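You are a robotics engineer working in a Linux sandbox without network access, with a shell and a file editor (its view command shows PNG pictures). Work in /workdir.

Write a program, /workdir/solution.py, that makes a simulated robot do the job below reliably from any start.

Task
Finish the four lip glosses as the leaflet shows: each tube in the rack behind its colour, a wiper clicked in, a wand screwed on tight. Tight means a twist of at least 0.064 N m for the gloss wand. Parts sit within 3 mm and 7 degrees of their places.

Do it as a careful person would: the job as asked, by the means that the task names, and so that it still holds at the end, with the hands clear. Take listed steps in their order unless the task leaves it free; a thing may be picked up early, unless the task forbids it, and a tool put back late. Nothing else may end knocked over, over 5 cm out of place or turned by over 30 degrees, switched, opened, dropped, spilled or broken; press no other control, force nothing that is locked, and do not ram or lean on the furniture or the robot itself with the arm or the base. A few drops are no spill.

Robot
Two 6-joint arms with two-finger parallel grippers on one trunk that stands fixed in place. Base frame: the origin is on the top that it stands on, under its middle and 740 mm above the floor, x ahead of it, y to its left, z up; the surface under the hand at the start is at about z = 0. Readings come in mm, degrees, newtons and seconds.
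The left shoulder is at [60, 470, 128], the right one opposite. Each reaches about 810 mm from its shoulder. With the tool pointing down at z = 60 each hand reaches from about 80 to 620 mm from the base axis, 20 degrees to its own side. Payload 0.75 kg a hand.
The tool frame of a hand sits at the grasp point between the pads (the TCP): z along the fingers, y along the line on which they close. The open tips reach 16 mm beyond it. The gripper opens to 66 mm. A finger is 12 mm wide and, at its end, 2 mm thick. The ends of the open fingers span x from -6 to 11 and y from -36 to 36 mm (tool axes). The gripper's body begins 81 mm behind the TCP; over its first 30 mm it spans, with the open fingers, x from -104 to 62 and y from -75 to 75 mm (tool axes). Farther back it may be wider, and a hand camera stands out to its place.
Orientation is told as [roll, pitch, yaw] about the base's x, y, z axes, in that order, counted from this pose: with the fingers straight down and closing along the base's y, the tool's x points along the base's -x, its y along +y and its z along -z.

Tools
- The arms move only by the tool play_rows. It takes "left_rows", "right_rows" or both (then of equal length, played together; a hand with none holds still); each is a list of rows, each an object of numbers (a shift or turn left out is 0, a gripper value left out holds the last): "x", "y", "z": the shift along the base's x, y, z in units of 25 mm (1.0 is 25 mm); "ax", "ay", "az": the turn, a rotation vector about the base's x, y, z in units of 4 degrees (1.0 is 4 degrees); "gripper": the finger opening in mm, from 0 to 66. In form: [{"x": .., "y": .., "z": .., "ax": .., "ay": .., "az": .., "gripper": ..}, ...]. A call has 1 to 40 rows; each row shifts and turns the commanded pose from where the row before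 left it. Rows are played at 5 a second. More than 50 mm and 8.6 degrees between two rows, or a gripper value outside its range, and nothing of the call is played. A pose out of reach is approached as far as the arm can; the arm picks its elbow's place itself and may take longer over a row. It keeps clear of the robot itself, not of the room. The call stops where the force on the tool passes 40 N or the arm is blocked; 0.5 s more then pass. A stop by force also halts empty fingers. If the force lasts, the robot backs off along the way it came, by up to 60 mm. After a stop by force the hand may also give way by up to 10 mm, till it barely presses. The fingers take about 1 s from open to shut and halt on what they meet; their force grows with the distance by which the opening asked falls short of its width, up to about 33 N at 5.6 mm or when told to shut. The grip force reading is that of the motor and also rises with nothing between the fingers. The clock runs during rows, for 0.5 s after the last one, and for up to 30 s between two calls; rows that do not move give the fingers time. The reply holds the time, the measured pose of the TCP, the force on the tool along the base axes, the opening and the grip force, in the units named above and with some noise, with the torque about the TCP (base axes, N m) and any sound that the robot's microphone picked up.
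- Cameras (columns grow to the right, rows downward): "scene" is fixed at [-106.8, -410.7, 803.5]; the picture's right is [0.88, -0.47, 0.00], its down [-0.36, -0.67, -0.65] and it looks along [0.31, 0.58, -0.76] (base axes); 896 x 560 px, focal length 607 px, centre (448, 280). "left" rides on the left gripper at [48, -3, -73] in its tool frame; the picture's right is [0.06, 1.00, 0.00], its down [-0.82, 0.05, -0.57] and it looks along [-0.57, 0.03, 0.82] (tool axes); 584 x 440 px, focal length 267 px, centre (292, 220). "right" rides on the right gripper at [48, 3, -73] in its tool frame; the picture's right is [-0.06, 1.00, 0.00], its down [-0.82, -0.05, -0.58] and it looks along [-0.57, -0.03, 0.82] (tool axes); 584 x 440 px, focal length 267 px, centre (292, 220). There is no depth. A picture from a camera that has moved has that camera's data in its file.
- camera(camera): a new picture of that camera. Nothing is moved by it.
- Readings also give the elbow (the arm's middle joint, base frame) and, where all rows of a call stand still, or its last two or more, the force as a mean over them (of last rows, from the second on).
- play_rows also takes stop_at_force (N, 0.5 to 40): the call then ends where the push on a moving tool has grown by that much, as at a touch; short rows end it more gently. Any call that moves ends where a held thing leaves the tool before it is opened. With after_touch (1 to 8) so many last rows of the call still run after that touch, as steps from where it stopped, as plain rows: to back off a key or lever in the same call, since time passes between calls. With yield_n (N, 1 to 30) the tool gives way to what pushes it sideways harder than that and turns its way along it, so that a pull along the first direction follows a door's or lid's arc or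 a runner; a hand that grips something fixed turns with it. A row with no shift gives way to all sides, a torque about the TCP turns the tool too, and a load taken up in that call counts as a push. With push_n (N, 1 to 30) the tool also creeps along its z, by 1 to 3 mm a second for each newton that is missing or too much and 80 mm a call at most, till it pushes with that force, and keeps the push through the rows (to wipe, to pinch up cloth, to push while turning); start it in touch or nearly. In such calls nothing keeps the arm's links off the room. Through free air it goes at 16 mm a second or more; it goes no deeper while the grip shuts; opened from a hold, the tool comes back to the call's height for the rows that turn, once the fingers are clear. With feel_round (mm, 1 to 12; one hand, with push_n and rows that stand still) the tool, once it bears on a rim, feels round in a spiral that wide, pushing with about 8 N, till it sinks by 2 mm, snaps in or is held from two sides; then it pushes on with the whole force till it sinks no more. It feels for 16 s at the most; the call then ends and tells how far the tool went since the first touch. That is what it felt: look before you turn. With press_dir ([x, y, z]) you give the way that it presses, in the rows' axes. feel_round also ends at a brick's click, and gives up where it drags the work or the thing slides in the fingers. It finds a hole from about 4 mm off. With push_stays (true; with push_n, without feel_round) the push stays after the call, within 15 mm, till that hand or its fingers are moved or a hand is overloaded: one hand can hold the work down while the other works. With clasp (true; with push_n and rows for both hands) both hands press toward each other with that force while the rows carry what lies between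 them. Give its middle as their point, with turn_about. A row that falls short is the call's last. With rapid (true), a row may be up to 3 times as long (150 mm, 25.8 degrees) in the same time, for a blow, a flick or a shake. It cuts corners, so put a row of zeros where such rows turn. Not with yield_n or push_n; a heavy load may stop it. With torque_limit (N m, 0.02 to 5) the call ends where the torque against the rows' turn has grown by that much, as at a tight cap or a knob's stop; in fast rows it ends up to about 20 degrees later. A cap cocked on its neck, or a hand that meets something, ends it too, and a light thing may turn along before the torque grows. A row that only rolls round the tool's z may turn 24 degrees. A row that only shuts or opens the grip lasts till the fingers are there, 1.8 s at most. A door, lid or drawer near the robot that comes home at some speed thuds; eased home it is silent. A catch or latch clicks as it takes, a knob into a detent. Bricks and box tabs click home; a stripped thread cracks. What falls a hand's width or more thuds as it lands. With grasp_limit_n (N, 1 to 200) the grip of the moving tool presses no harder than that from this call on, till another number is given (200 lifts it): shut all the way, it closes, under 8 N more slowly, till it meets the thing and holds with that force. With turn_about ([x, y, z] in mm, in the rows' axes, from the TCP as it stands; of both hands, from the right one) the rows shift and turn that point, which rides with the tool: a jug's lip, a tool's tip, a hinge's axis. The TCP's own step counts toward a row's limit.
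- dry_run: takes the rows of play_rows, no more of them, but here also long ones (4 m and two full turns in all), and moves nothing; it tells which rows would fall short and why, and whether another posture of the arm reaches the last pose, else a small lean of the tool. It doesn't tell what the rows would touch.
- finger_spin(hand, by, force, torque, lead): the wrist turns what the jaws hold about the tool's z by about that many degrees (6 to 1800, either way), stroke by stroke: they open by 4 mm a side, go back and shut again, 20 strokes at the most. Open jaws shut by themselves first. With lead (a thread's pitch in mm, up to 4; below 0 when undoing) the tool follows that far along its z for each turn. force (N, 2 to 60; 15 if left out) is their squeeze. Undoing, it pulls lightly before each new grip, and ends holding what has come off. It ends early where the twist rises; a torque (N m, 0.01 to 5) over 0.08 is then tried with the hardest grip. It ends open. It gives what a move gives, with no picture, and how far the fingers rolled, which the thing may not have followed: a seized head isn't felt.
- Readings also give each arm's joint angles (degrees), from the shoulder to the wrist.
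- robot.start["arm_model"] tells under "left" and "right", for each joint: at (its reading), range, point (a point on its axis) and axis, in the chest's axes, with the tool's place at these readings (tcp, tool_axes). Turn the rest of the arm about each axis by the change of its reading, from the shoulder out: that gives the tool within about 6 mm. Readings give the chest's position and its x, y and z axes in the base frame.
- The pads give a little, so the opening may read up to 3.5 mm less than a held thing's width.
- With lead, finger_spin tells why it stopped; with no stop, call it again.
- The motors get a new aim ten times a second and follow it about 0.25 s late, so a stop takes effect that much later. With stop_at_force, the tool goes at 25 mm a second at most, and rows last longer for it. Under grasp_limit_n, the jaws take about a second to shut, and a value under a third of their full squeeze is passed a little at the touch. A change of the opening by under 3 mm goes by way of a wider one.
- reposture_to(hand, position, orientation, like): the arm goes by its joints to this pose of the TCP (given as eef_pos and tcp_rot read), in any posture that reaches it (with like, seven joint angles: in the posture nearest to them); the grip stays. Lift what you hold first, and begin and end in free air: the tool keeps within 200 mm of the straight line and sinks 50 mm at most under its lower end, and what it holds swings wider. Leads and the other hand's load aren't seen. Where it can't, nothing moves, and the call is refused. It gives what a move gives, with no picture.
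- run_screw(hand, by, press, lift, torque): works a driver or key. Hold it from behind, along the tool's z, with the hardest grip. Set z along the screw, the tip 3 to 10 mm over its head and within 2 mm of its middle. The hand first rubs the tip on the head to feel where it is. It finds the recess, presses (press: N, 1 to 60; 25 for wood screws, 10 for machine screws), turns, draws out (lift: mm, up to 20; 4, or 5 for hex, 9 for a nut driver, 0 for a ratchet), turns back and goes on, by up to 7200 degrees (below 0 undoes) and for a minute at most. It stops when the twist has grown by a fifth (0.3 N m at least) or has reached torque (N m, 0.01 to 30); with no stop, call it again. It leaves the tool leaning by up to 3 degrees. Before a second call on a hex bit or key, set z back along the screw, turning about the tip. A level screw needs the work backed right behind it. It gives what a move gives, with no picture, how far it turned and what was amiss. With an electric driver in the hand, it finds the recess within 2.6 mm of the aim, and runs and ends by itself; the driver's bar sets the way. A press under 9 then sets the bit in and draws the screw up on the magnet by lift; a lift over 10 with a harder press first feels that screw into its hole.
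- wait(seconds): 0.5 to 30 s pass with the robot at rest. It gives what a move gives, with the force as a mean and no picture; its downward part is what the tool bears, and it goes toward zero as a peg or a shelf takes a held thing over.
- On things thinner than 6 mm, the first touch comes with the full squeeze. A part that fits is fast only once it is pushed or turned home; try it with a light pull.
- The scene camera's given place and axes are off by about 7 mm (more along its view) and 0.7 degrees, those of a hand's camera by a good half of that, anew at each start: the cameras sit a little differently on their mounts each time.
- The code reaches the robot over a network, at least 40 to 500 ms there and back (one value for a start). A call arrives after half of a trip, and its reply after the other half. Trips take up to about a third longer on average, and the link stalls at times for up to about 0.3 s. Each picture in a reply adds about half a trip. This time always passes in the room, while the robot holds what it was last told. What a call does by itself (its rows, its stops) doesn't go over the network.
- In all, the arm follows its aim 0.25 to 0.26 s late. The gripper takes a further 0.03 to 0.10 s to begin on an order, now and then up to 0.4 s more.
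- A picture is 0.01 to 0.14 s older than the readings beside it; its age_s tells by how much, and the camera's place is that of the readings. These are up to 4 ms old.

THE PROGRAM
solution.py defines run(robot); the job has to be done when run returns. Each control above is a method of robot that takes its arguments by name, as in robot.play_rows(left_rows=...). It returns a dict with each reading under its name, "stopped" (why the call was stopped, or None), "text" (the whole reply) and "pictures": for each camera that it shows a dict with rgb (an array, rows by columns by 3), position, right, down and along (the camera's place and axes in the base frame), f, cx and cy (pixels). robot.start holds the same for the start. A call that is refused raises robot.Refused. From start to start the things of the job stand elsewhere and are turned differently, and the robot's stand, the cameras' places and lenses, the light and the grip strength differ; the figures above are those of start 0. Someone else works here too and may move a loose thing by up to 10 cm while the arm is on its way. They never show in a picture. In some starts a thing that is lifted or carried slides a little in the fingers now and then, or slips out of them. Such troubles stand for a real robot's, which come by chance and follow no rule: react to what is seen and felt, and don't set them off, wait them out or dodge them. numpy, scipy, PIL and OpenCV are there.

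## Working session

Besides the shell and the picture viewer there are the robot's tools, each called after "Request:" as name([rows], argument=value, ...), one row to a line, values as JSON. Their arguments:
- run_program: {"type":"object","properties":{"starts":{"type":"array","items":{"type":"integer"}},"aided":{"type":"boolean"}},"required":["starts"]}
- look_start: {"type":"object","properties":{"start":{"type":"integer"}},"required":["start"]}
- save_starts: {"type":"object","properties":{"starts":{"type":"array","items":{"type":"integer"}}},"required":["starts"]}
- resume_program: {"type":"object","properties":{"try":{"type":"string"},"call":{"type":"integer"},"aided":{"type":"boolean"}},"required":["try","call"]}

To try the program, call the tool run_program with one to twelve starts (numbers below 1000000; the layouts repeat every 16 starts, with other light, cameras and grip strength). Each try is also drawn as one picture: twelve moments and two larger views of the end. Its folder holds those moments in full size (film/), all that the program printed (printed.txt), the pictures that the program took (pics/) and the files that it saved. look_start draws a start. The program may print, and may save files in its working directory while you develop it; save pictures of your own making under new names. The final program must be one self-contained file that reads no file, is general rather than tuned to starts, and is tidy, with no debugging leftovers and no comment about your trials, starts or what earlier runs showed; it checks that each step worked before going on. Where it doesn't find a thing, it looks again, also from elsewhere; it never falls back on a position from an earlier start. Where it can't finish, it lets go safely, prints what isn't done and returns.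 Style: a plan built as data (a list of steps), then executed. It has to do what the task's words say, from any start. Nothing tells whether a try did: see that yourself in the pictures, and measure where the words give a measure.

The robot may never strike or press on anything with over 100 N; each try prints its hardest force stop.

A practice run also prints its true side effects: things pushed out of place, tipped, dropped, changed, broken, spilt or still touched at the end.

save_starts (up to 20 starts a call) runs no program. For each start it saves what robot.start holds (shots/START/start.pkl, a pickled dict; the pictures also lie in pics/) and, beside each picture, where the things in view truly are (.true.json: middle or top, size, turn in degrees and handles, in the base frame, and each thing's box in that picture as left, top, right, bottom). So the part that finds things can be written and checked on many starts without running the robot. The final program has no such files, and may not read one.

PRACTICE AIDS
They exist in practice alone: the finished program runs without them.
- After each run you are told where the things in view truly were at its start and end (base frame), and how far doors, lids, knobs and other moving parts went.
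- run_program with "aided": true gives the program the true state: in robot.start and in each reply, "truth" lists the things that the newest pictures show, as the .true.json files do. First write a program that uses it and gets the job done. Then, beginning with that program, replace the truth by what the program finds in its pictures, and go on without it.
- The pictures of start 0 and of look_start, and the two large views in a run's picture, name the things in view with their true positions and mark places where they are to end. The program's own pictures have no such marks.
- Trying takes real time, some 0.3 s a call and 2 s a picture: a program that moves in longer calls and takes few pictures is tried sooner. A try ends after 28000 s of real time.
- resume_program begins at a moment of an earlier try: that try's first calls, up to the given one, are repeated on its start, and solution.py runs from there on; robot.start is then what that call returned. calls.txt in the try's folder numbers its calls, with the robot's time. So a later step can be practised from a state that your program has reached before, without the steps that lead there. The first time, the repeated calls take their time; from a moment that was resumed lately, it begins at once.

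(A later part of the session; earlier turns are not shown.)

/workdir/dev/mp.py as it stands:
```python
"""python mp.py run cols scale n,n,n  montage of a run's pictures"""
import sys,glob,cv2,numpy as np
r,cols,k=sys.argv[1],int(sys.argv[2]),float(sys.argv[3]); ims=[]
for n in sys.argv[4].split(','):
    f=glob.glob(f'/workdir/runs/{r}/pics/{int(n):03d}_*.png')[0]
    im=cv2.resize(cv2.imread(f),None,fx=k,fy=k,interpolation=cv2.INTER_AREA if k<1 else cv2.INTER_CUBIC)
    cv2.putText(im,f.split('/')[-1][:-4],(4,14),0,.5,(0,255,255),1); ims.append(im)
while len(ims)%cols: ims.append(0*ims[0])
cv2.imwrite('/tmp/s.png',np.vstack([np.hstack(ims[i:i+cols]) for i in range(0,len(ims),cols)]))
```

Request:
run_program(starts=[172,173,174,175,176,177,178,179,180,181,182,183])

```text
start 172: the program ran to its end; ended at 2047 s after 902 calls; force stops 0; side effects: none; picture: runs/028_start172/film.png
truly, at the start (base frame, mm): filling rack middle [248.0, 13.0, 14.0], turned 45.0 degrees; pink gloss tube middle [322.0, 252.0, 35.0], turned -87.0 degrees; orange gloss tube middle [316.0, 360.0, 35.0], turned -87.0 degrees; red gloss tube middle [324.0, 198.0, 35.0], turned -87.0 degrees; purple gloss tube middle [319.0, 306.0, 35.0], turned -87.0 degrees; white wiper middle [216.0, 355.0, 21.0], turned 93.0 degrees; gloss wand middle [290.0, -156.0, 52.0], turned 83.0 degrees; white wiper middle [233.0, 281.0, 12.0], turned 19.0 degrees; gloss wand middle [284.0, -209.0, 52.0], turned 83.0 degrees; white wiper middle [222.0, 247.0, 21.0], turned 93.0 degrees; gloss wand middle [277.0, -263.0, 52.0], turned 83.0 degrees; white wiper middle [225.0, 193.0, 21.0], turned 93.0 degrees; gloss wand middle [270.0, -317.0, 52.0], turned 83.0 degrees; wand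 tray middle [300.0, -239.0, 28.0], turned -97.0 degrees; gloss leaflet middle [559.0, -73.0, 133.0], turned -92.0 degrees; tube tray middle [275.0, 277.0, 11.0], turned -87.0 degrees
truly, at the end (base frame, mm): filling rack middle [248.0, 13.0, 14.0], turned 45.0 degrees; pink gloss tube middle [187.0, -36.0, 35.0], turned -137.0 degrees; orange gloss tube middle [224.0, 1.0, 35.0], turned -137.0 degrees; red gloss tube middle [260.0, 38.0, 35.0], turned -46.0 degrees; purple gloss tube middle [297.0, 75.0, 35.0], turned -137.0 degrees; gloss wand middle [260.0, 38.0, 52.0], turned 89.0 degrees; gloss wand middle [187.0, -36.0, 52.0], turned 103.0 degrees; gloss wand middle [297.0, 75.0, 52.0], turned 103.0 degrees; gloss wand middle [224.0, 1.0, 52.0], turned 88.0 degrees; tube tray middle [275.0, 277.0, 11.0], turned -87.0 degrees; wand tray middle [300.0, -239.0, 28.0], turned -97.0 degrees
pink, set a wiper in the neck: the left arm was stopped: stopped in row 10 (left hand): the held thing left the tool; the commanded pose is now the measured one
purple, set a wiper in the neck: no wiper for the purple gloss is in the pictures
purple, set a wiper in the neck: no hand can bring a wiper to the purple pocket
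purple, set a wiper in the neck: no hand can bring a wiper to the purple pocket
purple, set a wiper in the neck: the wiper is not where it was seen
All four glosses are finished.

start 173: the program ran to its end; ended at 1385 s after 718 calls; force stops 0; side effects: none; picture: runs/028_start173/film.png
truly, at the start (base frame, mm): filling rack middle [294.0, 31.0, 14.0], turned 132.0 degrees; pink gloss tube middle [323.0, 244.0, 35.0], turned -88.0 degrees; orange gloss tube middle [319.0, 352.0, 35.0], turned -88.0 degrees; red gloss tube middle [325.0, 190.0, 35.0], turned -88.0 degrees; purple gloss tube middle [321.0, 298.0, 35.0], turned -88.0 degrees; white wiper middle [219.0, 348.0, 21.0], turned 92.0 degrees; gloss wand middle [276.0, -181.0, 52.0], turned 85.0 degrees; white wiper middle [221.0, 294.0, 21.0], turned 92.0 degrees; gloss wand middle [271.0, -235.0, 52.0], turned 85.0 degrees; white wiper middle [223.0, 240.0, 21.0], turned 92.0 degrees; gloss wand middle [266.0, -289.0, 52.0], turned 85.0 degrees; white wiper middle [226.0, 186.0, 21.0], turned 92.0 degrees; gloss wand middle [296.0, -409.0, 12.0], turned 70.0 degrees; wand tray middle [288.0, -263.0, 28.0], turned -95.0 degrees; gloss leaflet middle [535.0, 48.0, 133.0], turned -89.0 degrees; tube tray middle [277.0, 269.0, 11.0], turned -88.0 degrees
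truly, at the end (base frame, mm): filling rack middle [294.0, 30.0, 14.0], turned 132.0 degrees; pink gloss tube middle [339.0, -34.0, 35.0], turned -51.0 degrees; orange gloss tube middle [305.0, 5.0, 35.0], turned -51.0 degrees; red gloss tube middle [270.0, 44.0, 35.0], turned -52.0 degrees; purple gloss tube middle [235.0, 83.0, 35.0], turned -141.0 degrees; gloss wand middle [305.0, 5.0, 52.0], turned 144.0 degrees; gloss wand middle [270.0, 44.0, 52.0], turned 144.0 degrees; gloss wand middle [235.0, 83.0, 52.0], turned 145.0 degrees; gloss wand middle [339.0, -34.0, 52.0], turned 159.0 degrees; tube tray middle [277.0, 270.0, 11.0], turned -88.0 degrees; wand tray middle [289.0, -263.0, 28.0], turned -95.0 degrees
All four glosses are finished.

start 174: the program ran to its end; ended at 1187 s after 584 calls; force stops 0; side effects: none; picture: runs/028_start174/film.png
truly, at the start (base frame, mm): filling rack middle [267.0, -23.0, 14.0], turned 148.0 degrees; pink gloss tube middle [332.0, 293.0, 35.0], turned -99.0 degrees; orange gloss tube middle [349.0, 399.0, 35.0], turned -99.0 degrees; red gloss tube middle [324.0, 239.0, 35.0], turned -99.0 degrees; purple gloss tube middle [340.0, 346.0, 35.0], turned -99.0 degrees; gloss wand middle [275.0, -165.0, 52.0], turned 91.0 degrees; white wiper middle [242.0, 361.0, 21.0], turned 81.0 degrees; gloss wand middle [276.0, -219.0, 52.0], turned 91.0 degrees; white wiper middle [233.0, 308.0, 21.0], turned 81.0 degrees; gloss wand middle [277.0, -273.0, 52.0], turned 91.0 degrees; white wiper middle [225.0, 255.0, 21.0], turned 81.0 degrees; gloss wand middle [274.0, -369.0, 38.0], turned 40.0 degrees; wand tray middle [297.0, -245.0, 28.0], turned -89.0 degrees; gloss leaflet middle [561.0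, 9.0, 133.0], turned -87.0 degrees; tube tray middle [292.0, 326.0, 11.0], turned -99.0 degrees
truly, at the end (base frame, mm): filling rack middle [268.0, -23.0, 14.0], turned 148.0 degrees; pink gloss tube middle [329.0, -72.0, 35.0], turned -34.0 degrees; orange gloss tube middle [285.0, -45.0, 35.0], turned -33.0 degrees; red gloss tube middle [241.0, -18.0, 35.0], turned -124.0 degrees; purple gloss tube middle [197.0, 10.0, 35.0], turned -125.0 degrees; gloss wand middle [241.0, -18.0, 52.0], turned 175.0 degrees; gloss wand middle [285.0, -45.0, 52.0], turned -168.0 degrees; gloss wand middle [197.0, 10.0, 52.0], turned -170.0 degrees; gloss wand middle [329.0, -72.0, 52.0], turned 64.0 degrees; tube tray middle [291.0, 326.0, 11.0], turned -99.0 degrees; wand tray middle [297.0, -245.0, 28.0], turned -89.0 degrees
All four glosses are finished.

start 175: the program ran to its end; ended at 1172 s after 602 calls; force stops 0; side effects: none; picture: runs/028_start175/film.png
truly, at the start (base frame, mm): filling rack middle [209.0, -68.0, 14.0], turned -3.0 degrees; pink gloss tube middle [340.0, 275.0, 35.0], turned -93.0 degrees; orange gloss tube middle [345.0, 383.0, 35.0], turned -93.0 degrees; red gloss tube middle [338.0, 221.0, 35.0], turned -93.0 degrees; purple gloss tube middle [343.0, 329.0, 35.0], turned -93.0 degrees; gloss wand middle [279.0, -190.0, 52.0], turned 93.0 degrees; gloss wand middle [283.0, -244.0, 52.0], turned 93.0 degrees; white wiper middle [240.0, 280.0, 21.0], turned 87.0 degrees; gloss wand middle [286.0, -298.0, 52.0], turned 93.0 degrees; white wiper middle [238.0, 226.0, 21.0], turned 87.0 degrees; gloss wand middle [289.0, -352.0, 52.0], turned 93.0 degrees; gloss leaflet middle [564.0, -46.0, 133.0],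 turned -93.0 degrees; wand tray middle [304.0, -270.0, 28.0], turned -87.0 degrees; tube tray middle [297.0, 304.0, 11.0], turned -93.0 degrees
truly, at the end (base frame, mm): filling rack middle [209.0, -68.0, 14.0], turned -3.0 degrees; pink gloss tube middle [131.0, -54.0, 35.0], turned -96.0 degrees; orange gloss tube middle [183.0, -57.0, 35.0], turned 84.0 degrees; red gloss tube middle [235.0, -60.0, 35.0], turned 174.0 degrees; purple gloss tube middle [287.0, -63.0, 35.0], turned 174.0 degrees; gloss wand middle [131.0, -54.0, 52.0], turned 114.0 degrees; gloss wand middle [183.0, -57.0, 52.0], turned 39.0 degrees; gloss wand middle [235.0, -60.0, 52.0], turned 39.0 degrees; gloss wand middle [287.0, -63.0, 52.0], turned 53.0 degrees; tube tray middle [295.0, 305.0, 11.0], turned -93.0 degrees; wand tray middle [304.0, -270.0, 28.0], turned -87.0 degrees
All four glosses are finished.

start 176: the program ran to its end; ended at 1295 s after 656 calls; force stops 0; side effects: none; picture: runs/028_start176/film.png
truly, at the start (base frame, mm): filling rack middle [306.0, 134.0, 14.0], turned -59.0 degrees; pink gloss tube middle [331.0, 363.0, 35.0], turned -86.0 degrees; orange gloss tube middle [324.0, 471.0, 35.0], turned -86.0 degrees; red gloss tube middle [335.0, 310.0, 35.0], turned -86.0 degrees; purple gloss tube middle [328.0, 417.0, 35.0], turned -86.0 degrees; white wiper middle [224.0, 465.0, 21.0], turned 94.0 degrees; gloss wand middle [270.0, -27.0, 39.0], turned 114.0 degrees; white wiper middle [228.0, 411.0, 21.0], turned 94.0 degrees; gloss wand middle [278.0, -120.0, 52.0], turned 93.0 degrees; white wiper middle [231.0, 357.0, 21.0], turned 94.0 degrees; gloss wand middle [281.0, -174.0, 52.0], turned 93.0 degrees;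 white wiper middle [235.0, 303.0, 21.0], turned 94.0 degrees; gloss wand middle [269.0, -258.0, 18.0], turned -99.0 degrees; wand tray middle [299.0, -146.0, 28.0], turned -87.0 degrees; gloss leaflet middle [547.0, 159.0, 133.0], turned -91.0 degrees; tube tray middle [285.0, 387.0, 11.0], turned -86.0 degrees
truly, at the end (base frame, mm): filling rack middle [306.0, 135.0, 14.0], turned -58.0 degrees; pink gloss tube middle [273.0, 206.0, 35.0], turned -61.0 degrees; orange gloss tube middle [300.0, 161.0, 35.0], turned -61.0 degrees; red gloss tube middle [328.0, 117.0, 35.0], turned -149.0 degrees; purple gloss tube middle [355.0, 73.0, 35.0], turned -151.0 degrees; gloss wand middle [273.0, 206.0, 52.0], turned 143.0 degrees; gloss wand middle [328.0, 117.0, 52.0], turned 105.0 degrees; gloss wand middle [355.0, 73.0, 52.0], turned 29.0 degrees; gloss wand middle [300.0, 161.0, 52.0], turned -131.0 degrees; tube tray middle [284.0, 388.0, 11.0], turned -86.0 degrees; wand tray middle [299.0, -146.0, 28.0], turned -87.0 degrees
All four glosses are finished.

start 177: the program ran to its end; ended at 1631 s after 749 calls; force stops 0; side effects: none; picture: runs/028_start177/film.png
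truly, at the start (base frame, mm): filling rack middle [197.0, 56.0, 14.0], turned 28.0 degrees; pink gloss tube middle [298.0, 315.0, 35.0], turned -96.0 degrees; orange gloss tube middle [309.0, 422.0, 35.0], turned -96.0 degrees; red gloss tube middle [293.0, 261.0, 35.0], turned -96.0 degrees; purple gloss tube middle [303.0, 369.0, 35.0], turned -96.0 degrees; white wiper middle [193.0, 414.0, 11.0], turned -6.0 degrees; gloss wand middle [159.0, -29.0, 12.0], turned -86.0 degrees; white wiper middle [204.0, 378.0, 21.0], turned 84.0 degrees; gloss wand middle [225.0, -168.0, 52.0], turned 90.0 degrees; white wiper middle [199.0, 325.0, 21.0], turned 84.0 degrees; gloss wand middle [225.0, -222.0, 52.0], turned 90.0 degrees; gloss wand middle [225.0, -276.0, 52.0], turned 90.0 degrees; wand tray middle [245.0, -195.0, 28.0], turned -90.0 degrees; gloss leaflet middle [522.0, 67.0, 133.0], turned -89.0 degrees; tube tray middle [256.0, 346.0, 11.0], turned -96.0 degrees
truly, at the end (base frame, mm): filling rack middle [198.0, 55.0, 14.0], turned 27.0 degrees; pink gloss tube middle [124.0, 27.0, 35.0], turned -66.0 degrees; orange gloss tube middle [170.0, 51.0, 35.0], turned -155.0 degrees; red gloss tube middle [217.0, 75.0, 35.0], turned -155.0 degrees; purple gloss tube middle [263.0, 99.0, 35.0], turned -156.0 degrees; gloss wand middle [124.0, 27.0, 52.0], turned 143.0 degrees; gloss wand middle [170.0, 51.0, 52.0], turned 85.0 degrees; gloss wand middle [217.0, 75.0, 52.0], turned 85.0 degrees; gloss wand middle [263.0, 99.0, 52.0], turned -21.0 degrees; tube tray middle [256.0, 346.0, 11.0], turned -96.0 degrees; wand tray middle [245.0, -195.0, 28.0], turned -90.0 degrees
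All four glosses are finished.

start 178: the program ran to its end; ended at 1330 s after 697 calls; force stops 0; side effects: none; picture: runs/028_start178/film.png
truly, at the start (base frame, mm): filling rack middle [255.0, 47.0, 14.0], turned 152.0 degrees; pink gloss tube middle [344.0, 248.0, 35.0], turned -92.0 degrees; orange gloss tube middle [347.0, 356.0, 35.0], turned -92.0 degrees; red gloss tube middle [342.0, 194.0, 35.0], turned -92.0 degrees; purple gloss tube middle [345.0, 302.0, 35.0], turned -92.0 degrees; white wiper middle [247.0, 359.0, 21.0], turned 88.0 degrees; gloss wand middle [287.0, -164.0, 52.0], turned 83.0 degrees; gloss wand middle [281.0, -218.0, 52.0], turned 83.0 degrees; gloss wand middle [274.0, -271.0, 52.0], turned 83.0 degrees; gloss wand middle [260.0, -358.0, 51.0], turned 145.0 degrees; wand tray middle [297.0, -247.0, 28.0], turned -97.0 degrees; tube tray middle [300.0, 276.0, 11.0], turned -92.0 degrees; gloss leaflet middle [561.0, 13.0, 133.0], turned -86.0 degrees
truly, at the end (base frame, mm): filling rack middle [255.0, 47.0, 14.0], turned 152.0 degrees; pink gloss tube middle [320.0, 3.0, 35.0], turned -121.0 degrees; orange gloss tube middle [274.0, 27.0, 35.0], turned -120.0 degrees; red gloss tube middle [228.0, 51.0, 35.0], turned -119.0 degrees; purple gloss tube middle [181.0, 75.0, 35.0], turned -120.0 degrees; gloss wand middle [181.0, 75.0, 52.0], turned 88.0 degrees; gloss wand middle [228.0, 51.0, 52.0], turned 91.0 degrees; gloss wand middle [274.0, 27.0, 52.0], turned 106.0 degrees; gloss wand middle [320.0, 3.0, 52.0], turned -96.0 degrees; tube tray middle [297.0, 278.0, 11.0], turned -92.0 degrees; wand tray middle [298.0, -247.0, 28.0], turned -97.0 degrees
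All four glosses are finished.

start 179: the program ran to its end; ended at 1431 s after 675 calls; force stops 0; side effects: none; picture: runs/028_start179/film.png
truly, at the start (base frame, mm): filling rack middle [297.0, 11.0, 14.0], turned 56.0 degrees; pink gloss tube middle [329.0, 247.0, 35.0], turned -94.0 degrees; orange gloss tube middle [337.0, 355.0, 35.0], turned -94.0 degrees; red gloss tube middle [325.0, 193.0, 35.0], turned -94.0 degrees; purple gloss tube middle [333.0, 301.0, 35.0], turned -94.0 degrees; white wiper middle [254.0, 371.0, 11.0], turned 118.0 degrees; gloss wand middle [275.0, -164.0, 52.0], turned 90.0 degrees; white wiper middle [233.0, 309.0, 21.0], turned 86.0 degrees; gloss wand middle [275.0, -218.0, 52.0], turned 90.0 degrees; white wiper middle [229.0, 255.0, 21.0], turned 86.0 degrees; gloss wand middle [275.0, -272.0, 52.0], turned 90.0 degrees; white wiper middle [225.0, 201.0, 21.0], turned 86.0 degrees; gloss wand middle [322.0, -381.0, 12.0], turned 92.0 degrees; wand tray middle [295.0, -245.0, 28.0], turned -90.0 degrees; gloss leaflet middle [559.0, 17.0, 133.0], turned -90.0 degrees; tube tray middle [286.0, 277.0, 11.0], turned -94.0 degrees
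truly, at the end (base frame, mm): filling rack middle [297.0, 11.0, 14.0], turned 56.0 degrees; pink gloss tube middle [246.0, -48.0, 35.0], turned -38.0 degrees; orange gloss tube middle [275.0, -5.0, 35.0], turned -128.0 degrees; red gloss tube middle [305.0, 38.0, 35.0], turned -126.0 degrees; purple gloss tube middle [334.0, 81.0, 35.0], turned -127.0 degrees; gloss wand middle [305.0, 38.0, 52.0], turned 84.0 degrees; gloss wand middle [334.0, 81.0, 52.0], turned 7.0 degrees; gloss wand middle [275.0, -5.0, 52.0], turned 98.0 degrees; gloss wand middle [246.0, -48.0, 52.0], turned 1.0 degrees; tube tray middle [285.0, 278.0, 11.0], turned -95.0 degrees; wand tray middle [295.0, -245.0, 28.0], turned -90.0 degrees
All four glosses are finished.

start 180: the program ran to its end; ended at 1436 s after 728 calls; force stops 0; side effects: none; picture: runs/028_start180/film.png
truly, at the start (base frame, mm): filling rack middle [353.0, 129.0, 14.0], turned 161.0 degrees; pink gloss tube middle [392.0, 387.0, 35.0], turned -89.0 degrees; orange gloss tube middle [390.0, 495.0, 35.0], turned -89.0 degrees; red gloss tube middle [393.0, 333.0, 35.0], turned -89.0 degrees; purple gloss tube middle [391.0, 441.0, 35.0], turned -89.0 degrees; white wiper middle [290.0, 493.0, 21.0], turned 91.0 degrees; gloss wand middle [294.0, -84.0, 17.0], turned 121.0 degrees; white wiper middle [291.0, 439.0, 21.0], turned 91.0 degrees; gloss wand middle [286.0, -142.0, 52.0], turned 100.0 degrees; white wiper middle [292.0, 385.0, 21.0], turned 91.0 degrees; gloss wand middle [295.0, -195.0, 52.0], turned 100.0 degrees; white wiper middle [293.0, 331.0, 21.0], turned 91.0 degrees; gloss wand middle [305.0, -249.0, 52.0], turned 100.0 degrees; wand tray middle [310.0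, -165.0, 28.0], turned -80.0 degrees; tube tray middle [346.0, 413.0, 11.0], turned -89.0 degrees; gloss leaflet middle [612.0, 117.0, 133.0], turned -89.0 degrees
truly, at the end (base frame, mm): filling rack middle [353.0, 128.0, 14.0], turned 161.0 degrees; pink gloss tube middle [424.0, 94.0, 35.0], turned -111.0 degrees; orange gloss tube middle [375.0, 111.0, 35.0], turned 159.0 degrees; red gloss tube middle [326.0, 128.0, 35.0], turned -112.0 degrees; purple gloss tube middle [277.0, 145.0, 35.0], turned -111.0 degrees; gloss wand middle [424.0, 94.0, 52.0], turned -2.0 degrees; gloss wand middle [375.0, 111.0, 52.0], turned 173.0 degrees; gloss wand middle [326.0, 128.0, 52.0], turned -171.0 degrees; gloss wand middle [277.0, 145.0, 52.0], turned -155.0 degrees; tube tray middle [344.0, 414.0, 11.0], turned -89.0 degrees; wand tray middle [310.0, -165.0, 28.0], turned -80.0 degrees
pink, set a wand in the tube: the wand is not where it was seen
All four glosses are finished.

start 181: the program ran to its end; ended at 1336 s after 667 calls; force stops 0; side effects: none; picture: runs/028_start181/film.png
truly, at the start (base frame, mm): filling rack middle [214.0, -14.0, 14.0], turned -20.0 degrees; pink gloss tube middle [386.0, 226.0, 35.0], turned -93.0 degrees; orange gloss tube middle [392.0, 334.0, 35.0], turned -93.0 degrees; red gloss tube middle [384.0, 172.0, 35.0], turned -93.0 degrees; purple gloss tube middle [389.0, 280.0, 35.0], turned -93.0 degrees; white wiper middle [292.0, 339.0, 21.0], turned 87.0 degrees; gloss wand middle [336.0, -144.0, 12.0], turned -8.0 degrees; white wiper middle [289.0, 285.0, 21.0], turned 87.0 degrees; gloss wand middle [329.0, -263.0, 52.0], turned 88.0 degrees; white wiper middle [286.0, 231.0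, 21.0], turned 87.0 degrees; gloss wand middle [327.0, -317.0, 52.0], turned 88.0 degrees; white wiper middle [284.0, 177.0, 21.0], turned 87.0 degrees; gloss wand middle [324.0, -371.0, 52.0], turned 88.0 degrees; wand tray middle [348.0, -291.0, 28.0], turned -92.0 degrees; tube tray middle [343.0, 255.0, 11.0], turned -93.0 degrees; gloss leaflet middle [600.0, -83.0, 133.0], turned -92.0 degrees
truly, at the end (base frame, mm): filling rack middle [215.0, -13.0, 14.0], turned -19.0 degrees; pink gloss tube middle [144.0, 22.0, 35.0], turned -112.0 degrees; orange gloss tube middle [193.0, 5.0, 35.0], turned -111.0 degrees; red gloss tube middle [242.0, -13.0, 35.0], turned -110.0 degrees; purple gloss tube middle [292.0, -30.0, 35.0], turned -111.0 degrees; gloss wand middle [144.0, 22.0, 52.0], turned -47.0 degrees; gloss wand middle [193.0, 5.0, 52.0], turned -156.0 degrees; gloss wand middle [242.0, -13.0, 52.0], turned 40.0 degrees; gloss wand middle [292.0, -30.0, 52.0], turned 39.0 degrees; wand tray middle [348.0, -292.0, 28.0], turned -92.0 degrees; tube tray middle [342.0, 256.0, 11.0], turned -93.0 degrees
All four glosses are finished.

start 182: the program ran to its end; ended at 1419 s after 637 calls; force stops 0; side effects: none; picture: runs/028_start182/film.png
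truly, at the start (base frame, mm): filling rack middle [291.0, 97.0, 14.0], turned -90.0 degrees; pink gloss tube middle [325.0, 369.0, 35.0], turned -88.0 degrees; orange gloss tube middle [323.0, 477.0, 35.0], turned -88.0 degrees; red gloss tube middle [327.0, 315.0, 35.0], turned -88.0 degrees; purple gloss tube middle [324.0, 423.0, 35.0], turned -88.0 degrees; white wiper middle [223.0, 474.0, 21.0], turned 92.0 degrees; gloss wand middle [267.0, -62.0, 52.0], turned 90.0 degrees; white wiper middle [224.0, 420.0, 21.0], turned 92.0 degrees; gloss wand middle [267.0, -116.0, 52.0], turned 90.0 degrees; white wiper middle [226.0, 366.0, 21.0], turned 92.0 degrees; gloss wand middle [267.0, -170.0, 52.0], turned 90.0 degrees; white wiper middle [227.0, 312.0, 21.0], turned 92.0 degrees; gloss wand middle [322.0, -303.0, 12.0], turned 108.0 degrees; wand tray middle [287.0, -143.0, 28.0], turned -90.0 degrees; tube tray middle [280.0, 395.0, 11.0], turned -88.0 degrees; gloss leaflet middle [524.0, 97.0, 133.0], turned -90.0 degrees
truly, at the end (base frame, mm): filling rack middle [291.0, 96.0, 14.0], turned -90.0 degrees; pink gloss tube middle [300.0, 174.0, 35.0], turned -93.0 degrees; orange gloss tube middle [300.0, 122.0, 35.0], turned -93.0 degrees; red gloss tube middle [300.0, 70.0, 35.0], turned -93.0 degrees; purple gloss tube middle [300.0, 18.0, 35.0], turned 177.0 degrees; gloss wand middle [300.0, 122.0, 52.0], turned 57.0 degrees; gloss wand middle [300.0, 70.0, 52.0], turned 102.0 degrees; gloss wand middle [300.0, 18.0, 52.0], turned 101.0 degrees; gloss wand middle [300.0, 174.0, 52.0], turned 61.0 degrees; tube tray middle [279.0, 395.0, 11.0], turned -88.0 degrees; wand tray middle [287.0, -142.0, 28.0], turned -90.0 degrees
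All four glosses are finished.

start 183: the program ran to its end; ended at 1436 s after 647 calls; force stops 0; side effects: none; picture: runs/028_start183/film.png
truly, at the start (base frame, mm): filling rack middle [269.0, 8.0, 14.0], turned -92.0 degrees; pink gloss tube middle [346.0, 289.0, 35.0], turned -83.0 degrees; orange gloss tube middle [333.0, 396.0, 35.0], turned -83.0 degrees; red gloss tube middle [353.0, 235.0, 35.0], turned -83.0 degrees; purple gloss tube middle [340.0, 343.0, 35.0], turned -83.0 degrees; white wiper middle [236.0, 410.0, 12.0], turned 16.0 degrees; gloss wand middle [270.0, -186.0, 52.0], turned 87.0 degrees; white wiper middle [240.0, 330.0, 21.0], turned 97.0 degrees; gloss wand middle [255.0, -242.0, 17.0], turned 88.0 degrees; white wiper middle [247.0, 277.0, 21.0], turned 97.0 degrees; gloss wand middle [265.0, -293.0, 52.0], turned 87.0 degrees; white wiper middle [254.0, 223.0, 21.0], turned 97.0 degrees; gloss wand middle [262.0, -347.0, 52.0], turned 87.0 degrees; wand tray middle [286.0, -267.0, 28.0], turned -93.0 degrees; gloss leaflet middle [570.0, -87.0, 133.0], turned -92.0 degrees; tube tray middle [298.0, 310.0, 11.0], turned -83.0 degrees
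truly, at the end (base frame, mm): filling rack middle [269.0, 7.0, 14.0], turned -92.0 degrees; pink gloss tube middle [280.0, 85.0, 35.0], turned -94.0 degrees; orange gloss tube middle [279.0, 33.0, 35.0], turned -92.0 degrees; red gloss tube middle [277.0, -19.0, 35.0], turned -92.0 degrees; purple gloss tube middle [276.0, -71.0, 35.0], turned 86.0 degrees; gloss wand middle [279.0, 33.0, 52.0], turned 102.0 degrees; gloss wand middle [280.0, 85.0, 52.0], turned 114.0 degrees; gloss wand middle [277.0, -19.0, 52.0], turned 133.0 degrees; gloss wand middle [276.0, -71.0, 52.0], turned 147.0 degrees; tube tray middle [298.0, 310.0, 11.0], turned -83.0 degrees; wand tray middle [286.0, -267.0, 28.0], turned -93.0 degrees
All four glosses are finished.
```

```bash
cd /workdir; cmp solution.py dev/solution_027_final.py && echo same; ls runs | tail -14; cd runs/028_start172; ls pics | grep png | sort -n | sed 's/.png//; s/_left/L/; s/_right/R/' | tr '\n' ' '
```

```text
same
026_start170
026_start171
028_start172
028_start173
028_start174
028_start175
028_start176
028_start177
028_start178
028_start179
028_start180
028_start181
028_start182
028_start183
000L 000R 000_scene 004L 006L 009L 011L 014L 016L 019L 021L 025R 028R 031R 033R 036R 038R 041R 043R 046R 049R 051R 056R 060L 063L 065L 068L 071L 073L 077L 080L 082L 092L 095L 108L 111L 113L 122L 124L 138L 141L 143L 151L 153L 167L 169L 171L 180L 182L 200L 202L 204L 215L 217L 219L 222L 224L 226L 228L 230L 234R 236R 238R 240R 243R 245R 247R 249R 253L 255L 258L 261L 263L 265L 267L 269L 272L 274L 276L 278L 280L 282L 288L 290L 301L 303L 322L 324L 334L 336L 350L 352L 360L 362L 368L 371L 379L 391L 393L 410L 412L 414L 417L 419L 421L 423L 425L 428R 430R 432R 434R 437R 439R 441R 443R 446L 448L 450L 453L 455L 457L 459L 461L 463L 465L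 467L 470R 472R 475R 477R 479R 481R 483R 485R 488L 490L 492L 495L 497L 499L 501L 503L 505L 507L 509L 512R 514R 516R 518R 521R 523R 525R 527R 529R 531R 533R 536R 539L 541L 545L 547L 549L 551L 553L 556L 558L 569L 571L 587L 589L 591L 594L 596L 598L 600L 602L 604L 607R 609R 611R 613R 615R 617R 619R 621R 625L 627L 630L 633R 635R 644R 658L 660L 663L 665L 667L 678L 680L 695L 707L 709L 717R 719R 727R 729R 741R 743R 745R 753R 755R 771R 773R 775R 784R 786R 801R 803R 805R 812R 814R 832R 834R 868L 900L 930L 
```

View /workdir/runs/028_start172/film.png

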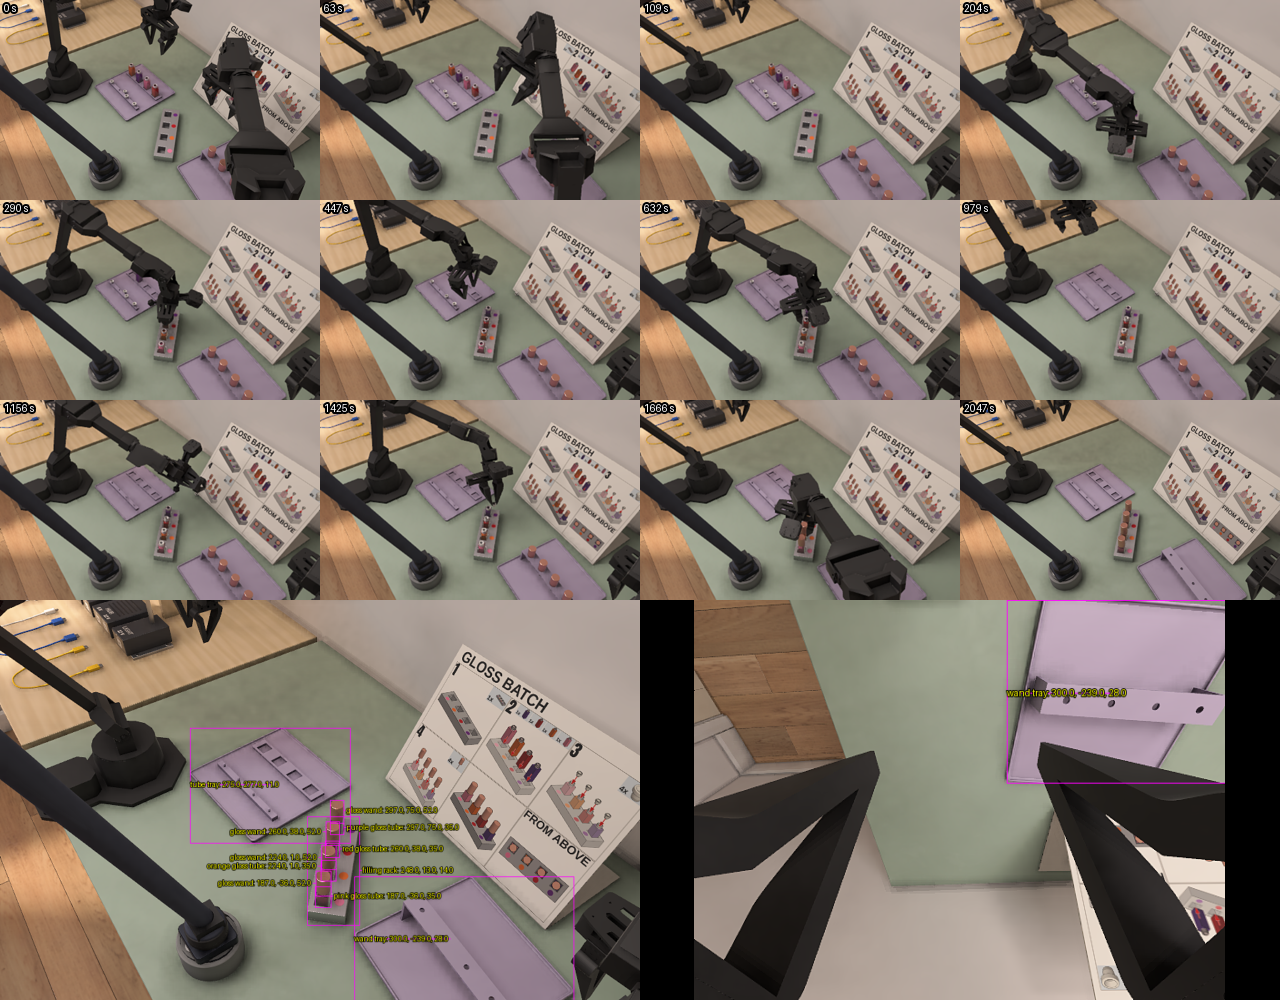

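Request:
save_starts(starts=[172,180])

```text
shots/172: start.pkl, pics/000_scene.true.json, pics/000_right.true.json, pics/000_left.true.json
shots/180: start.pkl, pics/000_scene.true.json, pics/000_right.true.json, pics/000_left.true.json
```

```bash
cd /workdir/dev; python mp.py 028_start172 4 0.8 202,204,253,255,258,261,263,265,267,269,272,274,276,278,280,282; cp /tmp/s.png /tmp/s1.png; python mp.py 028_start172 4 0.8 446,448,450,453,488,490,492,539,541,545,547,549,551,553,556,558; cp /tmp/s.png /tmp/s2.png;  python mp.py 028_start172 4 0.8 569,571,587,625,627,630,633,635,644,658,660,663,665,667,678,680; cp /tmp/s.png /tmp/s3.png
```

```text
(no output)
```

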